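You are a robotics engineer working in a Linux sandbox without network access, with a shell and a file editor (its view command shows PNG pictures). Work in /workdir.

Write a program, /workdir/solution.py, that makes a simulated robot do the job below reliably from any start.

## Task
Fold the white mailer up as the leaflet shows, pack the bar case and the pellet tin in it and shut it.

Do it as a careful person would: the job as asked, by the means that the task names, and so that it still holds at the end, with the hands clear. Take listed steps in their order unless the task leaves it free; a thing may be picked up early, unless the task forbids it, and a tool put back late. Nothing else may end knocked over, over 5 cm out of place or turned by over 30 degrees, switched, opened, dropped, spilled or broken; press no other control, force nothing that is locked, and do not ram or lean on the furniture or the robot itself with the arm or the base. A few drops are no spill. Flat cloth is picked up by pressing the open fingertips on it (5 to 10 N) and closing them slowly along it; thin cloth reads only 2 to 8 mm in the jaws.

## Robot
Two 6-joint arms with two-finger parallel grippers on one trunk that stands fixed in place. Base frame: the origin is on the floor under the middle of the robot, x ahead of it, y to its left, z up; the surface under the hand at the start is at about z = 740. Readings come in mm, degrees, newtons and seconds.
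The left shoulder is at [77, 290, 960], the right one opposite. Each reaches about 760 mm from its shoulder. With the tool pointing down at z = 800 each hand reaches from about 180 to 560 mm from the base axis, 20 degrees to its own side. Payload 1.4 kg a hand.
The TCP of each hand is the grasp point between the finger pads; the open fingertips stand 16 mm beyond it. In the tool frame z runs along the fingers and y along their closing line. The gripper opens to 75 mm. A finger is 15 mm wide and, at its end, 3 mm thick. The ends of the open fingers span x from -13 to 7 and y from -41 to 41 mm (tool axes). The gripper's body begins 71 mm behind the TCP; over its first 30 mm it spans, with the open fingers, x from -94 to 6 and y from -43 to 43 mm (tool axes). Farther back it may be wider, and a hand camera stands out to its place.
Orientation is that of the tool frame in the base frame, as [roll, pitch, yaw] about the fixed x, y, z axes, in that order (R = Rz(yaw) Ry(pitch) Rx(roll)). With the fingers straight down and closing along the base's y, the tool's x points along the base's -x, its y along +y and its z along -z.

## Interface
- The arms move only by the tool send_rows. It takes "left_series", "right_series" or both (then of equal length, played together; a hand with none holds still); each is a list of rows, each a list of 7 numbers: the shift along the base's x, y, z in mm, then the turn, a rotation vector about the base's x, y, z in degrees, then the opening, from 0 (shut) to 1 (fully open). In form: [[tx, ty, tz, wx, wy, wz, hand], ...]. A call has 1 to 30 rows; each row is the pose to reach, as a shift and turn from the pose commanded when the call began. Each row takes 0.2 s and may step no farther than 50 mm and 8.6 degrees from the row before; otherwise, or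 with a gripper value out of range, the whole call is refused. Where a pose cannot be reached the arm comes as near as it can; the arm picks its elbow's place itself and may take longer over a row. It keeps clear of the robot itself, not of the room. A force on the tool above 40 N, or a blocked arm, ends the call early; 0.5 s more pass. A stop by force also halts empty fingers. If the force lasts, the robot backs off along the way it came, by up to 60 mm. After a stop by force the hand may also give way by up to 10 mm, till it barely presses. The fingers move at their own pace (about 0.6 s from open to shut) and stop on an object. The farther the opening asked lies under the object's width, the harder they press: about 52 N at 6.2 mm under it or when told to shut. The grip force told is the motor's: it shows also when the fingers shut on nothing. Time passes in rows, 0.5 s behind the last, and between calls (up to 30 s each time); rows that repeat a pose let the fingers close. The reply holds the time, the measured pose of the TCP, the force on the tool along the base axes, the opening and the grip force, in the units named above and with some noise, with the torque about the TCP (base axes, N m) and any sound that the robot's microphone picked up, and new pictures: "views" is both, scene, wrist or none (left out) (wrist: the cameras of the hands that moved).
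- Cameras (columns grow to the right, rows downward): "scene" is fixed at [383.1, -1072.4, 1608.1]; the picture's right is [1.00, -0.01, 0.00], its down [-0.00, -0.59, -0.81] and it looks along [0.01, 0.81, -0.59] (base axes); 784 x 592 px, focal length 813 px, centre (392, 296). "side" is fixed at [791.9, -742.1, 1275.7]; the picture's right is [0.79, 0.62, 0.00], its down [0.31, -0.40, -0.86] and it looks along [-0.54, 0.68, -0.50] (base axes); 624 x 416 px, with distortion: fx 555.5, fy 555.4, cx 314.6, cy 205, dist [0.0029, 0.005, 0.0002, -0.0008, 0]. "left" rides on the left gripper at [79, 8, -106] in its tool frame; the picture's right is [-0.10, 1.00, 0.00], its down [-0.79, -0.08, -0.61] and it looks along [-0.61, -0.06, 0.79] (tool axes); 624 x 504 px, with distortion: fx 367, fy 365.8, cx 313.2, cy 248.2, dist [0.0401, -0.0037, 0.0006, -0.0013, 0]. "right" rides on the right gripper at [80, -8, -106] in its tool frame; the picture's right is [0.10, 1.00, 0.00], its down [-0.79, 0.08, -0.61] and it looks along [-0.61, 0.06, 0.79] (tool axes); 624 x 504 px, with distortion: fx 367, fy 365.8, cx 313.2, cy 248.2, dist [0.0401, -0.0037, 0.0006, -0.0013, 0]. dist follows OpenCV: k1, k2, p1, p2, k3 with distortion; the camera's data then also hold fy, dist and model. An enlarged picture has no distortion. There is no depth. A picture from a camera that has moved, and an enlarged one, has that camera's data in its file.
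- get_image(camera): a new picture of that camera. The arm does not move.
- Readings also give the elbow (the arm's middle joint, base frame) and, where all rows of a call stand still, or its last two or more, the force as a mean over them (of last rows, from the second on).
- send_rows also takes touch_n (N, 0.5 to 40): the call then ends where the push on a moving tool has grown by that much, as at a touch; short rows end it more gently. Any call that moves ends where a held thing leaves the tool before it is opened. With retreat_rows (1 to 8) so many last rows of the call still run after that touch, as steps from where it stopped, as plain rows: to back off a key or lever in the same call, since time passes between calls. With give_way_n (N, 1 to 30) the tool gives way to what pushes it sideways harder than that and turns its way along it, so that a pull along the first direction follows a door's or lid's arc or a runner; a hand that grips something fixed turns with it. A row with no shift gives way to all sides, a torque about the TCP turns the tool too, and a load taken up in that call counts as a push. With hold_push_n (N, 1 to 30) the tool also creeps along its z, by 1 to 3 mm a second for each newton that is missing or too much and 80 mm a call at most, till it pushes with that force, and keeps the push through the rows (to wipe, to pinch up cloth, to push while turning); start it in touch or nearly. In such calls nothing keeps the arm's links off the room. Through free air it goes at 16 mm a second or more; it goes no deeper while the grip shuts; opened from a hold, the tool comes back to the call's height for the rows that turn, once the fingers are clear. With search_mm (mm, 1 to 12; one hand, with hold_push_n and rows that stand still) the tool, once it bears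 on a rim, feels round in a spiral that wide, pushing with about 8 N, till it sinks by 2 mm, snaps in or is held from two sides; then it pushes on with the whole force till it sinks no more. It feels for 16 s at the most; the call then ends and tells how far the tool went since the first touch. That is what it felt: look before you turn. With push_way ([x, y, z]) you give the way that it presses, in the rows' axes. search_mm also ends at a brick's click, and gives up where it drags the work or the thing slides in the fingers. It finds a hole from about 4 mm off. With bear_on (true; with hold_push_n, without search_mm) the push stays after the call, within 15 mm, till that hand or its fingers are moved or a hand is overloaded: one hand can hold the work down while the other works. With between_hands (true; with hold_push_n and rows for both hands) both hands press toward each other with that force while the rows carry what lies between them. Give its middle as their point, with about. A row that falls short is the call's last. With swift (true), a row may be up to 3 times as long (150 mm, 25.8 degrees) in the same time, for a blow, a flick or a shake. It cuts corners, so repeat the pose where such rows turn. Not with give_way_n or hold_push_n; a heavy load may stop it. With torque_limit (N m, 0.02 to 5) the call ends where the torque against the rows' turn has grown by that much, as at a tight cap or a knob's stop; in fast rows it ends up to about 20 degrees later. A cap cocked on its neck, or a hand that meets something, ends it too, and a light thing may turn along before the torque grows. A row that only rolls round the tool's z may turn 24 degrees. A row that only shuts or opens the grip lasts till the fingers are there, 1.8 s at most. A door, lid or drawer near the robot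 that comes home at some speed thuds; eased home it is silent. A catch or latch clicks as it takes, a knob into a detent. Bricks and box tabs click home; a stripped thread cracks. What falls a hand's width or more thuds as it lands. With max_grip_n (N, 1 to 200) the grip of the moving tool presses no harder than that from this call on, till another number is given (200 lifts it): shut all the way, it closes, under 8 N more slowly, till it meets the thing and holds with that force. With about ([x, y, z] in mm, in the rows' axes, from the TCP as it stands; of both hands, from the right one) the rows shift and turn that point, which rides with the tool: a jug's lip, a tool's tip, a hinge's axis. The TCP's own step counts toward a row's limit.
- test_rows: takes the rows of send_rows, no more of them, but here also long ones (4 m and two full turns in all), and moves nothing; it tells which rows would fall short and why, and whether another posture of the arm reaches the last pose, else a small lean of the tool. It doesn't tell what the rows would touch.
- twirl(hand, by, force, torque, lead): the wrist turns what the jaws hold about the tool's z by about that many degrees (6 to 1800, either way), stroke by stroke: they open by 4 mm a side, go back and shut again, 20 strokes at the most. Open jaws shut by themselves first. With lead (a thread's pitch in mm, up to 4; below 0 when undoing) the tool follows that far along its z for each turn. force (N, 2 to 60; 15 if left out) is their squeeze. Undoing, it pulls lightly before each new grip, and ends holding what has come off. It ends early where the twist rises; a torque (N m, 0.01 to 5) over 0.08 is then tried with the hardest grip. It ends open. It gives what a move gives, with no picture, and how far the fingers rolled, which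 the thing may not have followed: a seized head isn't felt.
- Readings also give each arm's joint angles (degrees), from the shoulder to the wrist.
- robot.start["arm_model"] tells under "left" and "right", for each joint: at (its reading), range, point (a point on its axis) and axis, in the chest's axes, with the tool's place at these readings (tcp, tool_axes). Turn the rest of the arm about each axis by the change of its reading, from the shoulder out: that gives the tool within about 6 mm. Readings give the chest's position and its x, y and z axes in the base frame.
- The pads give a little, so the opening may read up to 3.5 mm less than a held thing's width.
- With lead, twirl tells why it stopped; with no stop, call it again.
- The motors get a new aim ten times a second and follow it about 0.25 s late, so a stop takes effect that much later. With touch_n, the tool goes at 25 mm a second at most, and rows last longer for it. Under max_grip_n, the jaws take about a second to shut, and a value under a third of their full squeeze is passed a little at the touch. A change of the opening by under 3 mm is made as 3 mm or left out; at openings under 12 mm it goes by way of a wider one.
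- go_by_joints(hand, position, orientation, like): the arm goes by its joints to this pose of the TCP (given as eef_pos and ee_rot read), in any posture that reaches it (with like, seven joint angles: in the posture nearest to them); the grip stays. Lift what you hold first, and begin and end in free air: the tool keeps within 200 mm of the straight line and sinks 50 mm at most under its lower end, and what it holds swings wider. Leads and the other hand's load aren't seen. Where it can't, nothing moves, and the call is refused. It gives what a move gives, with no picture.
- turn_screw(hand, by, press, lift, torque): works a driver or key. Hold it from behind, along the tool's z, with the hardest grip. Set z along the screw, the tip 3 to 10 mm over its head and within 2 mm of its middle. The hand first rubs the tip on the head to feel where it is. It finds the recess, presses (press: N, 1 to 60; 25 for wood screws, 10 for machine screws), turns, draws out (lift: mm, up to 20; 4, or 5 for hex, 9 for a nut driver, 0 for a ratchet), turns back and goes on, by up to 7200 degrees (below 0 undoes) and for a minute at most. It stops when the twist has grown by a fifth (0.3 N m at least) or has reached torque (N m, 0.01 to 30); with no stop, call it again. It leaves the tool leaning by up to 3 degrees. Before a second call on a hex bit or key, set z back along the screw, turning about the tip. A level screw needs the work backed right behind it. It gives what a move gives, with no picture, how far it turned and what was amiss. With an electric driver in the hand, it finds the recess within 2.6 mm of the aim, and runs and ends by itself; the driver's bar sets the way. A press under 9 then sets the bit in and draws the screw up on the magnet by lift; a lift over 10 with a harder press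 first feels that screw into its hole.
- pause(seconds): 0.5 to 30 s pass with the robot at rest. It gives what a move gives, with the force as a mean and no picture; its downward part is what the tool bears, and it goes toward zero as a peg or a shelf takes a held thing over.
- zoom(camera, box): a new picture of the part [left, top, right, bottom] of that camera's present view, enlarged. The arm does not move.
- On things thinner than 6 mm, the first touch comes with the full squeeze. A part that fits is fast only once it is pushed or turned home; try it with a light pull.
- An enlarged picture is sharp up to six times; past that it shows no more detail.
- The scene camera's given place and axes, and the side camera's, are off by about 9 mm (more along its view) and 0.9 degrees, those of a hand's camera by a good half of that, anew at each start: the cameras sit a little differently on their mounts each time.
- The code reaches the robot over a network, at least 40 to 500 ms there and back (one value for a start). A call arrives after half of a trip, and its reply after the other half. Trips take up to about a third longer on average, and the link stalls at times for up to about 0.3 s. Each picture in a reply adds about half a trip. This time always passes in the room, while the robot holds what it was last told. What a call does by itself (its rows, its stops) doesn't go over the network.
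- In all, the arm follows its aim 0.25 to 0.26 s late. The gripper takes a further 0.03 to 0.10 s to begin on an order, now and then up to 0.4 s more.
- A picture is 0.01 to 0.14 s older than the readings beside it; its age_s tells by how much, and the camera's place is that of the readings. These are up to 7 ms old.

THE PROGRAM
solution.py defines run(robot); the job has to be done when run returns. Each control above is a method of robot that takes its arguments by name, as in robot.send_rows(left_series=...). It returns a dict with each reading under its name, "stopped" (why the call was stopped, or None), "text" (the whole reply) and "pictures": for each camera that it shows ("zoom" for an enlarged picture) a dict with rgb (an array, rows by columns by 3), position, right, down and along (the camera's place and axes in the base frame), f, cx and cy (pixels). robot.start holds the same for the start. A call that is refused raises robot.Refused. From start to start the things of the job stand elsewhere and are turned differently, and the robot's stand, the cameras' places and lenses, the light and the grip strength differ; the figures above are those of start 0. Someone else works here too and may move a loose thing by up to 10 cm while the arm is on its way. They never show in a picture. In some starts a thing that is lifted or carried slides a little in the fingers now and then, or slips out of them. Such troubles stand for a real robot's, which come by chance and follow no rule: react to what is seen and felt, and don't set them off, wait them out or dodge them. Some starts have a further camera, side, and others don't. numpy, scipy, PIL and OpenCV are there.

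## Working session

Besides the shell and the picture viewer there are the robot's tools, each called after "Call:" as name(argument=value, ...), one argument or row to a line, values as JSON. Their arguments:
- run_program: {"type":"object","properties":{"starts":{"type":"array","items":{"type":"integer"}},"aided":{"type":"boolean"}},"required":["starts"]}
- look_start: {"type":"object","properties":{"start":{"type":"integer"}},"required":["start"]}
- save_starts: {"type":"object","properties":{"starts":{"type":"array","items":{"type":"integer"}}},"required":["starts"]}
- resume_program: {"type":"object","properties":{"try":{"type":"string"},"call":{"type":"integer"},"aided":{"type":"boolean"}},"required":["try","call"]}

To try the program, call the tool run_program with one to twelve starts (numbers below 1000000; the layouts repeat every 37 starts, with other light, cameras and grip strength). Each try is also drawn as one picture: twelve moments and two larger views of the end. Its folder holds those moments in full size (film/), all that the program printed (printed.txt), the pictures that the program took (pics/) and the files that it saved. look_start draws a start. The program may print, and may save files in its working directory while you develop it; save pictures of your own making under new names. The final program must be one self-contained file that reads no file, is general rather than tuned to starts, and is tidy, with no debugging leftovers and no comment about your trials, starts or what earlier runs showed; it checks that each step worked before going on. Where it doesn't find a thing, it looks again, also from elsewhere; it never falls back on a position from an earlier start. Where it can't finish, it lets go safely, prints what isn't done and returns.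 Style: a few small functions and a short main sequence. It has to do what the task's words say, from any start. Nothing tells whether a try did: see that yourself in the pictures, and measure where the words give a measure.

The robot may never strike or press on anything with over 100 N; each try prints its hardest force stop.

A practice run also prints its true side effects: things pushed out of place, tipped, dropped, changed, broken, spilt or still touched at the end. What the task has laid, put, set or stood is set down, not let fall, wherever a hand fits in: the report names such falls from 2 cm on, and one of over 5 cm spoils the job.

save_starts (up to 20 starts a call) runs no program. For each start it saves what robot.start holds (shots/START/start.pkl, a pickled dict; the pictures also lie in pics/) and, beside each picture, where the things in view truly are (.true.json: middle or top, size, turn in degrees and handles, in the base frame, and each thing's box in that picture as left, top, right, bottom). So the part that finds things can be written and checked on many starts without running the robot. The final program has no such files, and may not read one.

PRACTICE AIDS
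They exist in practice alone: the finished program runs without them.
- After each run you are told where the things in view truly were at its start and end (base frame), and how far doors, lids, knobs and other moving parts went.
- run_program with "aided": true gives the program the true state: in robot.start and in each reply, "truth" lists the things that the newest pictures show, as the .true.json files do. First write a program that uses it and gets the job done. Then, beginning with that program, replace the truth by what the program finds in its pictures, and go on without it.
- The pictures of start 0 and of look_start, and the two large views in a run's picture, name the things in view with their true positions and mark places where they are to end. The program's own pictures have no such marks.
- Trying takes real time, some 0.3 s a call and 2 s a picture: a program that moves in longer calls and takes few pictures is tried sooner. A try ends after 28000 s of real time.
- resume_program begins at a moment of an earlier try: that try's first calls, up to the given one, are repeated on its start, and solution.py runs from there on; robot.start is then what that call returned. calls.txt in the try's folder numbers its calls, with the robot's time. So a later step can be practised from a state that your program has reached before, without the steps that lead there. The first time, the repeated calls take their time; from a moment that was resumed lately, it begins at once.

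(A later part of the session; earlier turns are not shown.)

```bash
cd /workdir/dev; cat core.py
```

```text
"""Folds a roll-end mailer from its flat blank, packs the bar case and the pellet tin, and shuts it."""
from collections import namedtuple
from contextlib import suppress
from copy import deepcopy

import cv2
import numpy as np
from scipy.spatial.transform import Rotation

TABLE = 740.0
UP, NONE = np.array([0.0, 0.0, 1.0]), np.zeros(3)
COMPLIANCE = np.array([0.8, 0.77, 0.75, 5.2, 6.0, 6.0])  # of the joints, degrees per N m
FRICTION = np.array([0.2, 0.36, 0.35, 0.3, 0.3, 0.25])  # by so many degrees a joint trails its command
JOINTS = [0, 1, 3, 4, 5, 6]  # the readings list one more joint, which is fixed
TRIES = 4  # for each step of the job


class Failed(Exception):
    """A step of the job could not be done."""


# ---------------------------------------------------------------- geometry

def vec(*values):
    return np.array(values, float)


def unit(v):
    return np.asarray(v, float) / np.linalg.norm(v)


def cos(degrees):
    return np.cos(np.radians(degrees))


def sin(degrees):
    return np.sin(np.radians(degrees))


def turn(axis, degrees):
    x, y, z = unit(axis)
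    k = np.array([[0, -z, y], [z, 0, -x], [-y, x, 0]])
    return np.eye(3) + sin(degrees) * k + (1 - cos(degrees)) * k @ k


def rotvec(matrix):
    return np.degrees(Rotation.from_matrix(matrix).as_rotvec())


def from_rotvec(degrees):
    return Rotation.from_rotvec(np.radians(degrees)).as_matrix()


def heading(degrees):
    return vec(cos(degrees), sin(degrees), 0)


def tool(camera, lean=None, tilt=0):
    """Fingers down with the camera on the given side, then the wrist leant over by tilt toward lean."""
    x = unit(camera)
    upright = np.column_stack([x, np.cross(-UP, x), -UP])
    return turn(np.cross(UP, lean), tilt) @ upright if tilt else upright


# ---------------------------------------------------------------- arms

# The end of a finger (+1 or -1 along the tool's y; 0 is midway between them) at point, pushing with force.
Aim = namedtuple('Aim', 'point axes width force finger torque', defaults=(0.0, NONE, 0, NONE))


def fingertip(width, finger):
    return vec(0, finger * (width / 2 + 1), 16)


class Arm:
    def __init__(self, name, start):
        model, chest = start['arm_model'][name], vec(*start['chest position'])
        self.name = name
        self.side = 1 if name == 'left' else -1
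        self.zero, self.limits = np.array(model['at'])[JOINTS], np.array(model['range'])[JOINTS]
        self.pivots = np.array(model['point'])[JOINTS] + chest
        self.axes = np.array(model['axis'])[JOINTS]
        self.tcp, self.tool_axes = model['tcp'] + chest, np.array(model['tool_axes']).T
        self.offsets = np.zeros(6)  # true joint angles less their readings
        self.read(start)
        self.command = self.reading
        self.aim, self.wanted, self.travel = self.present_aim(), self.joints, np.zeros(6)

    def read(self, reply):
        rotation = Rotation.from_euler('xyz', reply[self.name + '_ee_rot'], degrees=True).as_matrix()
        self.width = reply[self.name + '_gripper_width']
        self.reading = (vec(*reply[self.name + '_eef_pos']), rotation, self.width)
        self.joints = np.array(reply[self.name + '_joint angles'])[JOINTS]
        self.force = -vec(*reply.get(self.name + '_mean force', reply[self.name + '_ft_force']))

    def halt(self):
        """Takes the pose that the hand has got to for its command, as the robot does after a stop."""
        self.command = (*self.reading[:2], self.command[2])

    def present_aim(self):
        return Aim(self.tip(), self.forward(self.joints + self.offsets)[1], self.command[2])

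    def tip(self, finger=0):
        position, rotation, _ = self.forward(self.joints + self.offsets)
        return position + rotation @ fingertip(self.width, finger)

    def forward(self, joints):
        """The TCP, the tool's axes and the Jacobian (mm and radians) at these joint angles."""
        rotation, shift, pivots, axes = np.eye(3), np.zeros(3), [], []
        for pivot, axis, angle in zip(self.pivots, self.axes, joints - self.zero):
            pivots.append(rotation @ pivot + shift)
            axes.append(rotation @ axis)
            rotation = rotation @ turn(axis, angle)
            shift = pivots[-1] - rotation @ pivot
        position = rotation @ self.tcp + shift
        jacobian = np.vstack([np.cross(axes, position - pivots).T, np.transpose(axes)])
        return position, rotation @ self.tool_axes, jacobian

    def solve(self, position, rotation):
        """Joint angles, wrist up, that come nearest to this pose, and by how many mm they miss it."""
        reach = position - self.pivots[0]
        joints = vec(-self.side * np.degrees(np.arctan2(reach[1], reach[0])), 35, 105, 50, 90, 0)
        scale = vec(1, 1, 1, 200, 200, 200)
        for _ in range(60):
            at, axes, jacobian = self.forward(joints)
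            error = np.r_[position - at, np.radians(rotvec(rotation @ axes.T))] * scale
            if np.linalg.norm(error) < 0.02:
                break
            jacobian = jacobian * scale[:, None]
            step = np.degrees(np.linalg.solve(jacobian.T @ jacobian + 4 * np.eye(6), jacobian.T @ error))
            joints = np.clip(joints + step * min(1, 30 / abs(step).max()), *self.limits.T)
        return joints, np.linalg.norm(error)

    def reaches(self, aim):
        """Whether the arm gets to this aim with something to spare, its camera clear of the table and the robot's platform."""
        position = aim.point - aim.axes @ fingertip(aim.width, aim.finger)
        joints, miss = self.solve(position + 12 * unit(position - self.pivots[1]), aim.axes)
        x, _, z = position + aim.axes @ vec(102, 8 * self.side, -108)
        return miss < 0.5 and (abs(joints[:, None] - self.limits) > 5).all() and z > TABLE + 25 and (x > 150 or z > 930)

    def lead_to(self, aim):
        """Joint angles to command for the next aim: the soft joints must be led past it, for its force and their friction."""
        offset = aim.axes @ fingertip(aim.width, aim.finger)
        joints, miss = self.solve(aim.point - offset, aim.axes)
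        if miss > 5:
            raise Failed(f'the {self.name} hand cannot reach {np.round(aim.point)}')
        torque = self.forward(joints)[2].T @ np.r_[aim.force, np.cross(offset, aim.force) + aim.torque] / 1000
        self.aim, self.wanted, self.travel = aim, joints, np.clip(self.travel + (joints - self.wanted) / 0.2, -1, 1)
        return joints - self.offsets + torque * COMPLIANCE + self.travel * FRICTION

    def pose(self, joints):
        return (*self.forward(joints)[:2], self.aim.width)


def pose_gap(a, b):
    return np.linalg.norm(b[0] - a[0]), np.linalg.norm(rotvec(b[1] @ a[1].T)), abs(b[2] - a[2])


def between(a, b, share):
    rotation = from_rotvec(share * rotvec(b[1] @ a[1].T)) @ a[1]
    return a[0] + share * (b[0] - a[0]), rotation, a[2] + share * (b[2] - a[2])


class Rig:
    """Both arms, moved through lists of aims."""

    def __init__(self, robot):
        self.robot = robot
        self.arms = self.left, self.right = Arm('left', robot.start), Arm('right', robot.start)
        self.belief, self.views, self.clicks = Belief(), [], 0
        self.station = None  # how far ahead the middle of the box is to stand
        self.parked, self.rolled, self.packed = {}, set(), set()

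    @property
    def box(self):
        return Mailer(self.belief.values)

    def note(self, reply):
        self.left.read(reply)
        self.right.read(reply)
        self.clicks += (reply.get('heard') or '').count('click')
        return reply

    def play(self, poses, hold=0, **options):
        """Sends each arm its list of poses, one a row."""
        count = max(map(len, poses.values())) + hold
        poses = {arm: rows + rows[-1:] * (count - len(rows)) for arm, rows in poses.items()}
        for first in range(0, count, 30):
            series = {arm.name + '_series': [
                [*map(float, p - arm.command[0]), *map(float, rotvec(r @ arm.command[1].T)), float(w / 75)]
                for p, r, w in rows[first:first + 30]] for arm, rows in poses.items()}
            reply = self.note(self.robot.send_rows(**series, **options))
            for arm, rows in poses.items():
                arm.command = rows[first:first + 30][-1]
            if reply['stopped']:
                for arm in self.arms:
                    arm.halt()
                raise Failed('a move was stopped: ' + str(reply['stopped']))

    def together(self, aims, step=30, **options):
        """Takes each arm along straight lines through its aims, in steps of at most this many mm."""
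        rows = {arm: [arm.command] for arm in aims}
        for stage in zip(*aims.values()):
            legs = {arm: (rows[arm][-1], arm.pose(arm.lead_to(aim))) for arm, aim in zip(aims, stage)}
            count = max(1, *(int(np.ceil(np.divide(pose_gap(*leg), (step, 8, 25)).max())) for leg in legs.values()))
            for arm, leg in legs.items():
                rows[arm] += [between(*leg, (i + 1) / count) for i in range(count)]
        self.play({arm: poses[1:] for arm, poses in rows.items()}, **options)

    def move(self, arm, *aims, **options):
        self.together({arm: aims}, **options)

    def swing_rows(self, arm, aim):
        """Rows through free air that turn every joint evenly, so that none meets its limit on the way."""
        first, last = arm.solve(*arm.command[:2])[0], arm.lead_to(aim)
        fine = [arm.pose(first + s * (last - first)) for s in np.linspace(0, 1, 121)]
        floor = min(fine[0][0][2], fine[-1][0][2])
        fine = [(vec(p[0], p[1], max(p[2], floor)), r, w) for p, r, w in fine]
        rows = [arm.command]
        for pose, following in zip(fine, fine[1:]):
            shift, angle, _ = pose_gap(rows[-1], following)
            if shift > 48 or angle > 8.4:
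                rows.append(pose)
        return rows[1:] + fine[-1:]

    def swing(self, *pairs):
        """Takes each (arm, aim) through free air, all at once."""
        for _ in range(2):
            self.play({arm: self.swing_rows(arm, aim) for arm, aim in pairs}, hold=1)
            pairs = [(arm, aim) for arm, aim in pairs if np.greater(pose_gap(arm.command, arm.reading)[:2], (15, 5)).any()]
            if not pairs:
                return
            for arm, _ in pairs:
                arm.halt()
        raise Failed(f'the {pairs[0][0].name} arm fell short of its aim')
```

```bash
cd /workdir/dev; cat model.py see.py
```

```text
# ---------------------------------------------------------------- the mailer

def mirrored(points, x=1, y=1):
    return [(px * x, py * y) for px, py in points]


def both_halves(points, x=1, y=1):
    return points + mirrored(points, x, y)[::-1]


def panel_table():
    """Name: parent, a point of the crease, the way out from it, outline. Flat blank, mm, x to the right, y to the lid."""
    notch = [(11 * cos(a), 11 * sin(a) - 115) for a in (0, 35, 70)]
    tuck = [(57.5 + 25 * cos(a), 250 + 25 * sin(a)) for a in (0, 22, 45, 68, 90)]
    ear = [(95, 57.5), (141, 57.5), (145, 61.5), (145, 97.5), (120, 111.5), (95, 113)]
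    wing = [(86.8, 118.5), (97, 120.5), (110, 127.5), (122, 138.5), (139, 162.5), (139, 195.5), (86.8, 213.5)]
    inner = [(166.1, 51.5), (225, 48.7), (225, 38.5), (228, 37), (228, 20), (225, 18.5)]
    table = {'base': (None, (0, 0), (1, 0), both_halves([(98.2, -54), (98.2, 54)], x=-1)),
             'front wall': ('base', (0, -54), (0, -1), both_halves([(95, -54), (95, -115)] + notch, x=-1)),
             'back wall': ('base', (0, 54), (0, 1), both_halves([(95, 54), (95, 115)], x=-1)),
             'lid': ('back wall', (0, 115), (0, 1), both_halves([(86.8, 115), (86.8, 219.5)], x=-1)),
             'tuck flap': ('lid', (0, 219.5), (0, 1), both_halves([(82.5, 219.5)] + tuck, x=-1))}
    for side, s in ('right', 1), ('left', -1):
        for name, parent, y, outline in (
                ('front ear', 'front wall', -85, mirrored(ear, y=-1)), ('back ear', 'back wall', 85, ear),
                ('lid wing', 'lid', 166, wing), ('outer wall', 'base', 0, both_halves([(98.2, 55.5), (159.3, 55.5)], y=-1)),
                ('wall top', side + ' outer wall', 0, both_halves([(159.3, 52), (166.1, 52)], y=-1)),
                ('inner wall', side + ' wall top', 0, both_halves(inner, y=-1))):
            table[f'{side} {name}'] = (parent, (outline[0][0] * s, y), (s, 0), mirrored(outline, x=s))
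    return table


HALF_CARD = 1.5
PANELS = panel_table()
SLOTS = [mirrored([(89.5, 17), (92.8, 17), (92.8, 40), (89.5, 40)], x, y) for x in (1, -1) for y in (1, -1)]
HINGES = list(PANELS)[1:]
FOLD_RANGES = {'front wall': (0, 108), 'back wall': (0, 108), 'outer wall': (0, 96), 'lid': (-56, 96), 'flap': (-8, 112),
               'ear': (-56, 112), 'wing': (-8, 124)}
CORNERS = [mirrored(pair, x) for x in (1, -1) for pair in (  # inner corners of the blank that face each other
    [(91, 221), (-152, -62)], [(152, 62), (-152, -62)], [(91, 221), (0, -109)])]


def panel_map():
    """The flat blank as a picture of panel numbers, two pixels a mm."""
    numbers = np.full((1200, 1200), 255, np.uint8)
    for number, outline in [*enumerate(panel[3] for panel in PANELS.values()), *((255, slot) for slot in SLOTS)]:
        cv2.fillPoly(numbers, [np.int32(np.round(2 * np.array(outline) + 600))], number)
    return numbers


def panel_at(points):
    columns, rows = np.clip(np.round(2 * points[..., :2] + 600), 0, 1199).astype(int).T
    return PANEL_MAP[rows, columns].T


def edge_points():
    """Points along all edges of the panels: the panel's number, the point, the way out, and whether it is a cut edge."""
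    found = []
    outlines = [(number, panel[3], 1) for number, panel in enumerate(PANELS.values())] + [(0, slot, -1) for slot in SLOTS]
    for number, outline, way in outlines:
        corners = np.array([(*corner, 0) for corner in outline])
        way *= np.sign(cv2.contourArea(np.float32(outline), True))
        for a, b in zip(corners, np.roll(corners, -1, 0)):
            count = max(1, int(np.linalg.norm(b - a) / 4))
            found += [(number, a + (b - a) * (i + 0.5) / count, way * unit(np.cross(b - a, UP))) for i in range(count)]
    numbers, points, outward = map(np.array, zip(*found))
    return numbers, points, outward, panel_at(points + outward) == 255


def lineage(name):
    return [name] + lineage(PANELS[name][0]) if name else []


PANEL_MAP = panel_map()
EDGES = edge_points()
MOVES_WITH = np.array([[hinge in lineage(name) for hinge in HINGES] for name in PANELS])


class Mailer:
    """The mailer with its base at x, y and yaw, and its creases folded by these angles."""

    def __init__(self, values):
        self.centre, self.yaw = vec(values[0], values[1], TABLE), values[2]
        self.axes = turn(UP, self.yaw)
        self.x, self.y = self.axes.T[:2]
        self.folds = dict(zip(HINGES, values[3:]))
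        self.frames, self.hinges = {'base': (self.axes, self.at(0, 0, HALF_CARD))}, []
        for name, angle in self.folds.items():
            parent, crease, out, _ = PANELS[name]
            axes, shift = self.frames[parent]
            crease, axis = vec(*crease, 0), vec(out[1], -out[0], 0)
            own = axes @ turn(axis, angle)
            self.frames[name] = own, shift + (axes - own) @ crease
            self.hinges.append((shift + axes @ crease, axes @ axis))

    def folded(self, folds):
        return Mailer(np.r_[self.centre[:2], self.yaw, list((self.folds | folds).values())])

    def at(self, x, y, z=0):
        return self.centre + self.axes @ vec(x, y, z)

    def on(self, panel, x, y, z=0):
        """Where the point x, y of the flat blank has got to, z above the middle of the card."""
        axes, shift = self.frames[panel]
        return shift + axes @ vec(x, y, z)

    def cover(self, eye, points):
        """How far the first panel on each line of sight lies in front of its point (very negative: there is none)."""
        axes, shifts = map(np.array, zip(*self.frames.values()))
        start = np.einsum('kij,ki->kj', axes, eye - shifts)[:, None]
        way = (points - eye) @ axes
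        share = -start[..., 2] / (way[..., 2] + 1e-9)
        hit = (panel_at(start + share[..., None] * way) == np.arange(len(axes))[:, None]) & (share > 0)
        return np.where(hit, 1 - share, -9).max(0) * np.linalg.norm(points - eye, axis=1)


# ---------------------------------------------------------------- seeing

def sample(image, pixels):
    if pixels.size == 0:
        return pixels[..., 0]
    return cv2.remap(image, np.float32(pixels), None, cv2.INTER_LINEAR)


class View:
    """A picture, sorted into white card, wooden table and black robot, and the camera that took it."""

    def __init__(self, picture, arm=None):
        self.lens, self.arm = picture, arm
        self.eye, self.axes = vec(*picture['position']), np.transpose([picture[k] for k in ('right', 'down', 'along')])
        self.given = self.eye, self.axes
        self.rgb = cv2.GaussianBlur(np.float32(picture['rgb']), (0, 0), 0.8) + 1
        red, blue = self.rgb[..., 0], self.rgb[..., 2]
        self.light, self.pale = np.log(blue), np.log(blue / red)
        self.card = np.float32((blue > 0.77 * red) & (red > 70))
        self.wood = np.float32((blue < 0.73 * red) & (red > 70))
        self.blue = np.float32((blue > 1.5 * red) & (blue > 45))
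        dark = cv2.morphologyEx(np.float32((self.rgb.max(2) < 70) & (red < blue + 13)), cv2.MORPH_OPEN, np.ones((11, 11)))
        self.clear = 1 - cv2.dilate(dark, np.ones((7, 7)))

    def project(self, points):
        local = (points - self.eye) @ self.axes
        x, y = (np.clip(local[..., i] / np.maximum(local[..., 2], 1), -1.5, 1.5) for i in (0, 1))
        k1, k2, p1, p2, k3 = np.zeros(5) if self.lens.get('dist') is None else self.lens['dist']
        r = x * x + y * y
        radial = 1 + k1 * r + k2 * r ** 2 + k3 * r ** 3
        x, y = x * radial + 2 * p1 * x * y + p2 * (r + 2 * x * x), y * radial + p1 * (r + 2 * y * y) + 2 * p2 * x * y
        return np.stack([self.lens['f'] * x + self.lens['cx'], self.lens.get('fy', self.lens['f']) * y + self.lens['cy']], -1)

    def gradient(self, points, directions):
        """How many pixels each point moves along its direction in the picture for a mm along x, y and z."""
        return np.column_stack([((self.project(points + e) - self.project(points - e)) * directions).sum(1) / 2 for e in np.eye(3)])

    def from_above(self, image, centre, cells, cell, height=0):
        """The image laid on a level square grid round centre; rows go along y and columns along x."""
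        x, y = np.meshgrid(*[np.arange(-cells, cells + 1.0) * cell] * 2)
        return sample(image, self.project(np.dstack([x + centre[0], y + centre[1], 0 * x + TABLE + height])))

    def edges(self, box, wanted=None):
        """Points of the mailer where bright card should give way to something darker, with their pixels and ways out."""
        panels, points, out, cut = (column if wanted is None else column[wanted[EDGES[0]]] for column in EDGES)
        axes, shifts = (np.array(part)[panels] for part in zip(*box.frames.values()))
        points, out = shifts + np.einsum('nij,nj->ni', axes, points), np.einsum('nij,nj->ni', axes, out)
        distance = np.linalg.norm(self.eye - points, axis=1)
        sight = (self.eye - points) / distance[:, None]
        facing, end_on = (axes[..., 2] * sight).sum(1), (out * sight).sum(1)
        face = np.sign(facing)[:, None] * axes[..., 2]
        points, across = points + HALF_CARD * face, out * abs(facing)[:, None] - face * end_on[:, None]
        pixels = self.project(points)
        normals = (self.project(points + np.cross(out, face)) - pixels) @ [[0, 1], [-1, 0]]
        normals *= np.sign(((self.project(points + across) - pixels) * normals).sum(1))[:, None]
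        normals /= np.linalg.norm(normals, axis=1)[:, None] + 1e-9
        cut = cut & (2 * HALF_CARD * end_on * self.lens['f'] / distance > 1.5)
        outline = (abs(facing) > 0.2) & (box.cover(self.eye, points + 5 * across) < -999)
        use = (cut | outline) & (sample(self.clear, pixels[None])[0] > 0.99) & (box.cover(self.eye, points + 0.5 * (face + out)) < 0)
        return panels[use], points[use], pixels[use], normals[use]

    def nearest_edges(self, pixels, normals, reach):
        """For each pixel, how far along its normal the card ends, and whether it does end within reach."""
        steps = np.arange(-reach - 0.5, reach + 0.6, 0.5)
        starts = [pixels + along * normals @ [[0, 1], [-1, 0]] for along in (-2.5, 0, 2.5)]
        line = lambda image, by: sum(sample(image, start[:, None] + (steps + by)[:, None] * normals[:, None]) for start in starts) / 3
        drop = np.maximum(line(self.light, -1) - line(self.light, 1), 1.3 * (line(self.pale, -1) - line(self.pale, 1)))
        on_card = np.clip(1 + 3 * (line(self.pale, -2) + 0.26), 0, 1)
        score = np.minimum(drop, 0.5 + drop / 9) * on_card * line(self.clear, 3) * np.exp(-0.5 * (steps / reach) ** 2)
        rows, best = np.arange(len(pixels)), score[:, 1:-1].argmax(1) + 1
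        before, peak, after = (drop[rows, best + i] for i in (-1, 0, 1))
        return steps[best] + 0.25 * np.clip((after - before) / (2 * peak - before - after + 1e-6), -2, 2), score[rows, best] > 0.1

    def fingertips(self, guesses):
        """The pixels of the ends of the dark fingers, which point up in a hand's picture."""
        found = []
        for column, row in guesses.astype(int) - 36:
            window = cv2.resize(self.rgb[row:row + 84, column:column + 72, 0], None, fx=4, fy=4, interpolation=cv2.INTER_CUBIC)
            count, parts = cv2.connectedComponents(np.uint8(window < np.percentile(window, (5, 70)).mean()))
            rows, columns = np.nonzero(parts == 1 + np.bincount(parts[-1], minlength=count + 1)[1:].argmax())
            if len(rows) == 0 or rows.min() == 0:
                return np.full((2, 2), np.nan)
            found.append((column + columns[rows < rows.min() + 14].mean() / 4 - 0.4, row + rows.min() / 4 - 0.4))
        return np.array(found)


def match_shape(view, evidence, centre, height, solids, yaws, reach, cell):
    """Slides and turns a shape, given as convex solids about centre, over a view of the level at this height.
    Gives the x, y and yaw where the evidence is for it inside and against it just outside, and how well it fits."""
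    origin, best = vec(centre[0], centre[1], TABLE), (-np.inf, None)
    cells, slack = int(max(np.linalg.norm(solid, axis=1).max() for solid in solids) * 1.2 / cell) + 8, int(reach / cell)
    evidence = view.from_above(evidence, centre, cells + slack, cell, height)
    for yaw in yaws:
        shape, band = np.zeros((2 * cells + 1,) * 2, np.float32), np.ones((11, 11))
        for solid in solids:
            rays = origin + solid @ turn(UP, yaw).T - view.eye
            shadow = view.eye - origin + rays * (TABLE + height - view.eye[2]) / np.minimum(rays[:, 2:], -10)
            cv2.fillConvexPoly(shape, cv2.convexHull(np.int32(16 * (shadow[:, :2] / cell + cells))), 1, shift=4)
        shape = 2 * shape - cv2.dilate(shape, band) - 0.7 * cv2.erode(shape, band)
        _, score, _, found = cv2.minMaxLoc(cv2.matchTemplate(evidence, shape, cv2.TM_CCORR) / abs(shape).sum())
        if score > best[0]:
            best = score, np.r_[origin[:2] + (np.array(found) - slack) * cell, yaw]
    return best


def match_mailer(view, values, turns, reach):
    box = Mailer(np.r_[0, 0, 0, values[3:]])
    panels = [np.array([box.on(name, *corner) - box.centre for corner in panel[3]]) for name, panel in PANELS.items()]
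    return match_shape(view, view.card - view.wood, values, 0, panels, values[2] + turns, reach, 4)


class Belief:
    """What the hands' pictures have shown so far. A Kalman filter over the mailer's place and folds and, for each arm,
    its joint offsets, the error in its camera's mount and the camera's wobble in the present picture."""

    PLACE, BOX = np.arange(3), np.arange(3 + len(HINGES))
    ARM = {'left': len(BOX) + np.arange(18).reshape(3, 6), 'right': len(BOX) + np.arange(18, 36).reshape(3, 6)}

    def __init__(self):
        arm = np.repeat([1.2, 2.5, 4, 0.5, 1, 1], 3)
        self.spread = np.diag(np.r_[np.full(len(self.BOX), 0.1), arm, arm] ** 2)
        self.values = np.zeros(len(self.spread))

    def forget(self, indices, values, doubt):
        self.values[indices] = values
        self.spread[indices], self.spread[:, indices] = 0, 0
        self.spread[indices, indices] = np.square(doubt)

    def place_camera(self, view):
        """Puts the camera of a hand's view where it is believed to be; gives the hand's TCP, axes and Jacobian."""
        arm, (eye, camera) = view.arm, view.given
        arm.offsets, mount, wobble = self.values[self.ARM[arm.name]]
        read_at, read_axes, _ = arm.forward(arm.joints)
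        at, axes, jacobian = arm.forward(arm.joints + arm.offsets)
        view.axes = axes @ read_axes.T @ camera @ from_rotvec((mount + wobble)[3:])
        view.eye = at + axes @ read_axes.T @ (eye + camera @ (mount + wobble)[:3] - read_at)
        return at, axes, jacobian

    def slopes(self, view, points, directions, panels=None):
        """How each point's pixel moves along its direction with each value. Points without panels ride with the hand."""
        joints, mount, wobble = self.ARM[view.arm.name]
        gradients, slopes = view.gradient(points, directions), np.zeros((len(points), len(self.values)))
        about = lambda pivot: np.radians(np.cross(points - pivot, gradients))
        slopes[:, mount] = -np.hstack([gradients @ view.axes, about(view.eye) @ view.axes])
        if panels is not None:
            (tcp, _, jacobian), box = self.place_camera(view), Mailer(self.values)
            folds = np.column_stack([about(pivot) @ axis for pivot, axis in box.hinges]) * MOVES_WITH[panels]
            slopes[:, self.BOX] = np.hstack([gradients[:, :2], about(box.centre)[:, 2:], folds])
            slopes[:, joints] = -np.radians(gradients) @ jacobian[:3] - about(tcp) @ jacobian[3:]
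            slopes[:, wobble] = slopes[:, mount]
        return slopes

    def begin(self, view):
        """Takes up a new view, and learns how the camera sits on the hand from the ends of the open fingers."""
        self.forget(self.ARM[view.arm.name][2], 0, np.repeat([0.5, 0.12], 3))
        tcp, axes, _ = self.place_camera(view)
        tips = np.array([tcp + axes @ vec(7, way * (view.arm.width / 2 + 2), 16) for way in (-1, 1)])
        misses = view.fingertips(view.project(tips)) - view.project(tips)
        if abs(misses[0] - misses[1]).max() < 20 and np.linalg.norm(misses) < 4 + 30 * self.spread[(self.ARM[view.arm.name][1, 2],) * 2] ** 0.5:
            slopes = self.slopes(view, np.repeat(tips, 2, 0), np.tile(np.eye(2), (2, 1))) / 1.5
            self.spread = np.linalg.inv(np.linalg.inv(self.spread) + slopes.T @ slopes)
            self.values += self.spread @ slopes.T @ misses.ravel() / 1.5
        self.place_camera(view)

    def update(self, views, guess, reaches):
        """Fits all values to the edges in these views, from this guess at them, looking ever less far for the edges."""
        prior, certainty, self.values = self.values, np.linalg.inv(self.spread), guess.copy()
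        for reach in reaches:
            information, pull, scale = certainty.copy(), certainty @ (prior - self.values), max(1.5, reach / 2)
            for view in views:
                self.place_camera(view)
                panels, points, pixels, normals = view.edges(Mailer(self.values))
                misses, found = view.nearest_edges(pixels, normals, reach)
                weights = found / (1 + (misses / scale) ** 2) ** 2 / (1.5 * scale) ** 2
                slopes = self.slopes(view, points, normals, panels)
                information += slopes.T * weights @ slopes
                pull += slopes.T @ (weights * misses)
            self.values += np.linalg.solve(information, pull)
        self.spread = np.linalg.inv(information)
        for view in views:
            self.place_camera(view)


def support(views, values, reach=2, wanted=None):
    """For each panel, how many edge points the views should show and how many of them they do show."""
    box, counts = Mailer(values), np.zeros((2, len(PANELS)))
    for view in views:
        panels, _, pixels, normals = view.edges(box, wanted)
        counts += [np.bincount(panels, weights, len(PANELS)) for weights in (None, view.nearest_edges(pixels, normals, reach)[1])]
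    return counts


def merit(views, values, reach=2, wanted=None):
    sought, met = support(views, values, reach, wanted).sum(1)
    return met - 0.4 * sought


def scan_folds(views, values, indices, reach=3):
    """The values with each of these folds, one after another, at the angle that the views bear out best."""
    values = values.copy()
    for index, limits in ((i, limits) for i in indices for kind, limits in FOLD_RANGES.items() if HINGES[i - 3].endswith(kind)):
        usual, angles, scores = values[index], np.arange(*limits, reach + 1), []
        for values[index] in angles:
            scores.append(merit(views, values, reach, MOVES_WITH[:, index - 3]) - 0.12 * abs(values[index] - usual))
        values[index] = angles[np.argmax(scores)]
    return values


def table_edge(views):
    """How far ahead of the robot the wood begins."""
    wood = sum(view.from_above(view.wood, (400, 0), 120, 4) for view in views)
    counts = (wood > 0.5).sum(0)[120::-1]
    return 400 - 4 * np.argmax(counts < 0.2 * counts[:10].mean())


Item = namedtuple('Item', 'name width solid turns colour')
CASE = Item('bar case', 43, np.array([(x, y, z) for x in (-63, 63) for y in (-21.5, 21.5) for z in (0, 17)]), np.arange(-90, 90, 3), 'blue')
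TIN = Item('pellet tin', 52, np.array([26 * heading(a) + 17 * UP for a in range(0, 360, 10)]), np.zeros(1), 'card')


def match_item(view, item, centre, reach, box):
    """The x, y and yaw at which a view shows the item, or None. The mailer is blotted out."""
    evidence = getattr(view, item.colour) - view.wood
    for name, panel in PANELS.items():
        cv2.fillPoly(evidence, [np.int32(view.project(np.array([box.on(name, *corner) for corner in panel[3]])))], 0)
    score, place = match_shape(view, evidence, centre, 17, [item.solid], item.turns, reach, 3)
    if score > (0.45 if item is CASE else 0.6):
        return match_shape(view, evidence, place, 17, [item.solid], place[2] + item.turns[::6] / 20, 8, 1)[1]


def match_packed(views, item, box):
    """The x, y and yaw of the item in the box's own frame, if both views show it there alike; else None."""
    places = []
    for view in views:
        rest = 1 - cv2.morphologyEx(np.float32(view.pale > 0.3), cv2.MORPH_CLOSE, np.ones((45, 45)))
        evidence = 1 - 2 * rest
        if item is TIN:  # it differs from the shaded floor only by its brightness
            around = cv2.GaussianBlur(view.light * rest, (0, 0), 12) / (cv2.GaussianBlur(rest, (0, 0), 12) + 1e-6)
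            evidence = np.clip(8 * (view.light - around), -1, 1) * rest
        opening = np.int32(view.project(np.array([box.at(x, y, 62) for x, y in both_halves([(90, -52), (90, 58)], x=-1)])))
        evidence *= cv2.fillPoly(0 * evidence, [opening], 1)
        score, place = match_shape(view, evidence, box.centre, 20, [item.solid * (1, 1, 0) + 20 * UP], box.yaw + item.turns[abs(item.turns) < 35], 60, 1.5)
        if score > 0.45:
            places.append(np.r_[(place - box.centre)[:2] @ box.axes[:2, :2], place[2] - box.yaw])
    if len(places) == 2 and abs(places[0] - places[1]).max() < 12:
        return np.mean(places, 0)
```

```bash
cd /workdir/dev; cat moves.py job.py
```

```text
# ---------------------------------------------------------------- moves

def shifted(aim, by):
    return aim._replace(point=aim.point + by, force=NONE, torque=NONE)


def raised(aim, by):
    return shifted(aim, by * UP)


def backed(aim, by):
    return shifted(aim, -by * aim.axes[:, 2])


def level(v):
    return unit(vec(v[0], v[1], 0))


def within_reach(arm, *aims):
    """These aims, with the wrist leant toward the shoulder, or from it, as far as it takes to reach them all."""
    axis = np.cross(UP, arm.pivots[0] - aims[0].point)
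    for tilt in sorted(range(-20, 46, 5), key=abs):
        leant = [aim._replace(axes=turn(axis, tilt) @ aim.axes) for aim in aims]
        if all(map(arm.reaches, leant)):
            return leant
    return aims


def press(rig, aims, height=30):
    """Brings each arm down from above and leans it on its aim."""
    rig.together({arm: [raised(aim, height), raised(aim, 15), raised(aim, 1), aim._replace(force=aim.force / 2), aim] for arm, aim in aims.items()})


def lift_off(rig, *arms, by=40):
    rig.together({arm: [raised(arm.aim, 2), raised(arm.aim, by)] for arm in arms})


def draw_off(rig, *arms, by=70):
    """Takes the hands up from the work and apart."""
    rig.together({arm: [raised(arm.aim, 2), raised(arm.aim, by), *within_reach(arm, shifted(arm.aim, vec(0, 60 * arm.side, by + 20)))] for arm in arms}, step=45)


def let_go(rig):
    """Lowers what a hand carries till it rests on something, opens the fingers a little, and draws both hands back and up."""
    for arm in rig.arms:
        if arm.aim.width == 0 and arm.width > 30:
            with suppress(Failed):
                rig.move(arm, raised(arm.present_aim(), TABLE + 2 - arm.tip()[2]), step=5, touch_n=8)
        aim = arm.present_aim()._replace(width=min(75, arm.width + 20))
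        height = max(0, TABLE + 130 - backed(aim, 45).point[2])
        with suppress(Failed):
            rig.move(arm, aim, hold=1, max_grip_n=200)
            if height:
                rig.move(arm, *within_reach(arm, backed(aim, 45)), *within_reach(arm, raised(backed(aim, 45), height)), step=20)


def watch_aim(rig, arm):
    """High up on the arm's own side of the mailer, with the camera looking across it."""
    box = rig.box
    x, y, _ = np.mean([box.on(name, *np.mean(panel[3], 0)) for name, panel in PANELS.items()], 0)
    own = vec(0, arm.side, 0)
    return within_reach(arm, Aim(vec(np.clip(x, 300, 430), y + 150 * arm.side, TABLE + 255), tool(own, own, 8), 75))[0]


def look(rig, arm):
    view = View(rig.robot.get_image(camera=arm.name)['pictures'][arm.name], arm)
    rig.belief.begin(view)
    return view


def fit(belief, views, guesses, creases, doubt):
    """The best belief that these views lead to from any of these guesses, with these creases free, and its merit."""
    folds, fits = [3 + HINGES.index(name) for name in HINGES if name in creases], []
    for guess in [*guesses, scan_folds(views, guesses[0], folds[::-1], 6)] if folds else guesses:
        fine = deepcopy(belief)
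        if doubt:
            fine.forget(fine.BOX, guess[fine.BOX], np.r_[doubt, doubt, doubt / 4, np.where(abs(guess[fine.BOX][3:]) > 4, 3, 0.5)])
        fine.forget(folds, guess[folds], 10)
        rough = deepcopy(fine)
        rough.update(views, guess, (20, 12, 8, 5))
        fine.update(views, scan_folds(views, rough.values, folds), (8, 6, 4, 3, 3))
        fits.append((fine, merit(views, fine.values)))
    belief, score = max(fits, key=lambda fitted: fitted[1])
    for view in views:
        belief.place_camera(view)
    return belief, score


def track(rig, views, expected, doubt, turns=0):
    """Fits the belief to these views, if they show the mailer. It may have slid by doubt and turned by turns, and the
    creases named in expected may have been folded, most likely to these angles."""
    likely = rig.belief.values.copy()
    likely[[3 + HINGES.index(name) for name in expected]] = list(expected.values())
    guesses = np.array([likely + share * (rig.belief.values - likely) for share in ((0, 0.45, 1) if expected else (0,))])
    if turns:
        for guess in guesses:
            guess[:3] = max((match_mailer(view, guess, np.arange(-turns, turns + 1, 2), 60 + 3 * doubt) for view in views), key=lambda m: m[0])[1]
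    belief, score = fit(rig.belief, views, guesses, expected, doubt)
    astray = [hinge for name, sought, met in zip(PANELS, *support(views, belief.values)) if sought - 1.6 * met > 6
              for hinge in lineage(name)[:2] if hinge.endswith(tuple(FOLD_RANGES))]
    if astray and abs(belief.values[belief.BOX][3:]).max() > 10:
        other, better = fit(rig.belief, views, [np.r_[belief.values[belief.BOX], guesses[0, len(belief.BOX):]]], [*expected, *astray], doubt)
        status(rig, f'astray {sorted({_short(n) for n in astray})} {score:.0f} {better:.0f}')
        belief = other if better > score + 8 else belief
    for view in views:
        belief.place_camera(view)
    sought, met = support(views, belief.values).sum(1)
    shown = met > max(50, 0.6 * sought)
    status(rig, f'met {met:.0f}/{sought:.0f}', not shown)
    if shown:
        rig.belief = belief
    for view in views:
        rig.belief.place_camera(view)
    return shown


def scene_view(rig):
    return View(rig.robot.get_image(camera='scene')['pictures']['scene'])


def spot_mailer(rig):
    """Finds the mailer roughly, anywhere on the table, with the scene camera."""
    shape = np.r_[400, 0, 0, rig.belief.values[3:]]
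    rig.belief.forget(rig.belief.PLACE, match_mailer(scene_view(rig), shape, np.arange(0, 360, 4), 300)[1], (60, 60, 10))


def survey(rig, expected={}, doubt=10):
    """Looks at the mailer from both sides; if it is not there, seeks it from afar and looks again."""
    for _ in range(3):
        rig.swing(*[(arm, watch_aim(rig, arm)) for arm in rig.arms])
        rig.views = [look(rig, arm) for arm in rig.arms]
        if track(rig, rig.views, expected, doubt) or track(rig, rig.views, expected, 40, 90):
            return
        rig.swing(*[(arm, rest_aim(arm)) for arm in rig.arms])
        spot_mailer(rig)
    raise Failed('the mailer was lost from sight')


def find_blank(rig):
    """Finds the blank and the table's edge, and learns where the hands truly are by looking in several postures."""
    spot_mailer(rig)
    shown = 0
    for camera, tilt, height in (90, 8, 255), (130, 35, 130), (180, 0, 130), (180, 52, 70):
        x, y, _ = rig.box.at(0, 50)
        rig.swing(*[(arm, *within_reach(arm, Aim(vec(np.clip(x - 30, 300, 420), y + (100 + height / 5) * arm.side, TABLE + height),
                                                 tool(heading(camera * arm.side), vec(0, arm.side, 0), tilt), 75))) for arm in rig.arms])
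        shown += sum(track(rig, [look(rig, arm)], {}, 0, 14) for arm in rig.arms)
    survey(rig, doubt=0)
    if shown < 6:
        raise Failed('too few pictures showed it')
    rig.station = np.clip(table_edge(rig.views) + 78, 360, 410)
    status(rig, f'station {rig.station} shown {shown}')


def rest_aim(arm):
    return Aim(vec(340, 330 * arm.side, 930), tool(heading(180), vec(0, arm.side, 0), 10), 75)


def find_item(rig, arm, item, place):
    """Looks for the item with the hand's camera: at place, where it was last seen, and then all over the arm's side."""
    spots = [(x, y * arm.side) for y in (330, 150, 480) for x in (400, 580, 280)]
    for x, y, *_ in [place] * (place is not None) + spots:
        home = arm.pivots[0] - (x, y, arm.pivots[0][2])
        rig.swing((arm, Aim(vec(x, y, TABLE + 185) + max(70, np.linalg.norm(home) - 400) * unit(home), tool(home), 75)))
        found = match_item(look(rig, arm), item, (x, y), 170, rig.box)
        if found is not None:
            return found
    raise Failed(f'the {item.name} was not found')


def plan_grasp(arm, item, place):
    """A grasp across the item that the arm can reach, if possible with a slight lean toward the camera, or None."""
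    home = level(arm.pivots[0] - place)
    cameras = [heading(place[2] + a) for a in (range(0, 360, 15) if item is TIN else (0, 180))]
    for tilt in 15, 5, 25, -5, -15, 30, -30:
        for camera in sorted(cameras, key=lambda c: -c @ home):
            aim = Aim(vec(place[0], place[1], TABLE + 2 + abs(tilt) / 8), tool(camera, camera, tilt), 75)
            if arm.reaches(aim) and arm.reaches(backed(aim, 80)):
                return aim


def draw_near(rig, arm, item, place):
    """Hooks a finger over the far edge of the item and draws it toward the shoulder."""
    home = level(arm.pivots[0] - place)
    edge = vec(place[0], place[1], TABLE + 3) - home * (20 + max(item.solid @ turn(UP, place[2]).T @ -home))
    aim = Aim(edge, tool(home, home, 44), 0)
    rig.swing((arm, raised(aim, 50)))
    rig.move(arm, aim, aim._replace(point=edge + 150 * home, force=2 * home - 2 * UP), step=15)
    lift_off(rig, arm, by=60)
    return place + 130 * home


def holds(arm, item):
    return abs(arm.width - item.width + 1) < 5


def grip_item(rig, arm, item):
    rig.move(arm, arm.aim._replace(width=0), hold=4, max_grip_n=25)
    return holds(arm, item)


def pick_up(rig, arm, item, place):
    """Grips the item where it lies."""
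    for _ in range(6):
        place = find_item(rig, arm, item, place)
        aim = plan_grasp(arm, item, place)
        if aim is None:
            place = draw_near(rig, arm, item, place)
            continue
        rig.swing((arm, backed(aim, 80)))
        closer = match_item(look(rig, arm), item, place, 15, rig.box)
        status(rig, f'{item.name} {place.round()} {closer}')
        if closer is None or abs((closer[2] - place[2] + 90) % 180 - 90) > 8:
            continue
        aim = shifted(aim, (closer - place) * (1, 1, 0))
        rig.move(arm, backed(aim, 30), backed(aim, 8), aim)
        if grip_item(rig, arm, item):
            return
        rig.move(arm, aim, raised(aim, 60))
    raise Failed(f'the {item.name} could not be picked up')


def set_down(rig, arm, item, aim, width=75):
    rig.move(arm, raised(aim, 6), aim._replace(force=-2 * UP), step=15)
    if not holds(arm, item):
        raise Failed('it slipped from the fingers')
    rig.move(arm, aim._replace(width=width), hold=2, max_grip_n=200)


def park(rig, arm, item):
    """Moves the item, just above the table, out to where it is not in the way of the folding."""
    pick_up(rig, arm, item, match_item(scene_view(rig), item, (430, 300 * arm.side), 330, rig.box))
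    grasp, spot = arm.aim, vec(max(380, rig.station - 15), 480 * arm.side, arm.aim.point[2])
    here, there = (np.degrees(np.arctan2(*(p - arm.pivots[0])[1::-1])) for p in (grasp.point, spot))
    aim = grasp._replace(point=spot, axes=turn(UP, there - here) @ grasp.axes)
    rig.move(arm, raised(grasp, 13), step=7)
    rig.move(arm, raised(aim, 13), step=25)
    set_down(rig, arm, item, aim)
    lift_off(rig, arm, by=70)
    rig.swing((arm, watch_aim(rig, arm)))
    rig.parked[item.name] = spot


def pinch_path(arm, places, own, other):
    """Aims for a fingertip that pushes into one corner of the blank, toward the other hand, as it goes through these places."""
    for side in 1, -1:
        path = []
        for before, box in zip(places[:1] + places, places):
            inward, way = unit(box.at(*other) - box.at(*own)), box.at(*own) - before.at(*own)
            force = 1.5 * way / (np.linalg.norm(way) + 2) + inward - 2.5 * UP
            path += within_reach(arm, Aim(box.at(*own) + 8 * inward, tool(side * arm.side * np.cross(inward, UP)), 0, force))
            if inward[1] * arm.side > -0.55 or not arm.reaches(path[-1]):
                break
        else:
            return path


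def plan_slide(rig, goal):
    """The two hands' paths that take the blank as far as they can toward this x, y and yaw, and where it then lies."""
    start, folds = rig.belief.values[:3], rig.belief.values[3:]
    for share in 1, 0.7, 0.4:
        places = [Mailer(np.r_[start + s * (goal - start), folds]) for s in np.linspace(0, share, 7)]
        for corners in sorted(CORNERS, key=lambda pair: -min(box.at(*corner)[0] for corner in pair for box in places)):
            corners = sorted(corners, key=lambda corner: -rig.box.at(*corner)[1])
            paths = {arm: pinch_path(arm, places, *corners[::arm.side]) for arm in rig.arms}
            if all(paths.values()):
                return paths, start + share * (goal - start)
    raise Failed('the blank lies out of reach')


def line_up(rig):
    """Pinches the blank between the two hands, by two inner corners, and slides it."""
    paths, end = plan_slide(rig, blank_goal(rig))
    across = unit(paths[rig.left][0].point - paths[rig.right][0].point)
    outside = {arm: path[0]._replace(point=path[0].point + 21 * arm.side * across, force=-2.5 * UP) for arm, path in paths.items()}
    rig.swing(*[(arm, raised(aim, 50)) for arm, aim in outside.items()])
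    press(rig, outside)
    rig.together({arm: path[:1] for arm, path in paths.items()}, step=12)
    status(rig, 'pinched')
    rig.together({arm: [*path[1:], path[-1]._replace(force=-UP)] for arm, path in paths.items()}, step=20)
    rig.belief.values[:3] = end
    status(rig, 'carried')
    draw_off(rig, *rig.arms)


def blank_goal(rig):
    """Before the robot, with the lid to the left or the right."""
    yaw = 180 * round(rig.box.yaw / 180)
    return vec(np.clip(rig.box.centre[0] - 15, rig.station - 20, 410), -40 * cos(yaw), yaw)


def lined_up(rig):
    return (abs(rig.belief.values[:3] - blank_goal(rig)) < (30, 45, 7)).all()


# ---------------------------------------------------------------- the job

# Something to do, with what else it takes; the folds that it should leave; and the test of whether it is done.
Step = namedtuple('Step', 'name action arguments expected done')


def stand(angle, *creases):
    return lambda rig: all(rig.box.folds[crease] > angle for crease in creases)


def packed(item, off_centre, foremost, hindmost):
    """The hand has set the item down in the box, and the pictures do not show it outside these bounds."""
    def test(rig):
        if item.name not in rig.packed:
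            return False
        place = match_packed(rig.views, item, rig.box)
        status(rig, f'packed {None if place is None else place.round()}')
        return place is None or abs(place[0]) < off_centre and foremost < place[1] < hindmost
    return test


def job(left, right):
    """The steps, in the leaflet's order."""
    sides, ears = ((right, left), (left, right)), lambda wall, angle: {f'{side} {wall} ear': angle for side in ('left', 'right')}
    steps = [Step('find the blank', find_blank, (), None, lambda rig: rig.station is not None)]
    steps += [Step(f'clear the {item.name} away', park, (arm, item), None, lambda rig, item=item: item.name in rig.parked) for arm, item in ((left, CASE), (right, TIN))]
    steps += [Step('line the blank up', line_up, (), {}, lined_up),
              Step('fold the front wall', fold_front, (), {'front wall': 88, 'lid': 15} | ears('front', -17), stand(76, 'front wall')),
              Step('fold the back wall', fold_back, (), {'front wall': 82, 'back wall': 84, 'lid': -22} | ears('back', -16), stand(74, 'back wall')),
              Step('turn the box to the robot', face_box, (), {}, faced)]
    for hands in sides:
        pair = [f'{hands[0].name} {wall} ear' for wall in ('front', 'back')]
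        steps.append(Step(f'fold the {hands[0].name} ears', fold_ears, hands, dict.fromkeys(pair, 85) | {'front wall': 79, 'back wall': 75}, stand(72, *pair)))
    for hands in sides:
        parts = [f'{hands[0].name} {part}' for part in ('outer wall', 'wall top', 'inner wall')]
        steps.append(Step(f'fold the {hands[0].name} side wall', fold_side, hands, dict.fromkeys([*parts, 'front wall', 'back wall'], 88), stand(78, parts[0])))
    steps += [Step('pack the bar case', pack_case, (left,), {}, packed(CASE, 10, -4, 40)),
              Step('shove the bar case to the back', shove_case, (left,), {}, packed(CASE, 25, 28, 40)),
              Step('pack the pellet tin', pack_tin, (right,), {}, packed(TIN, 30, -22, 40)),
              Step('fold the tuck flap', fold_tuck, sides[0], {'tuck flap': 55, 'lid': -22}, stand(42, 'tuck flap'))]
    for hands in sides:
        wing = hands[0].name + ' lid wing'
        steps.append(Step(f'fold the {wing}', fold_wing, hands, {wing: 95, 'lid': -20}, stand(86, wing)))
    return steps + [Step('shut the lid', shut_lid, sides[0], {'lid': 88, 'tuck flap': 90}, stand(75, 'lid'))]


def carry_out(rig, step):
    """Does a step and looks at the outcome, again and again till it is done."""
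    for _ in range(TRIES):
        try:
            step.action(rig, *step.arguments)
        except Failed as trouble:
            print(f'Trying to {step.name}, {trouble}.')
            status(rig, 'trouble')
            let_go(rig)
        if step.expected is not None:
            survey(rig, step.expected)
            status(rig, 'seen')
        if step.done(rig):
            return
    raise Failed(f'it was not possible to {step.name}')
```

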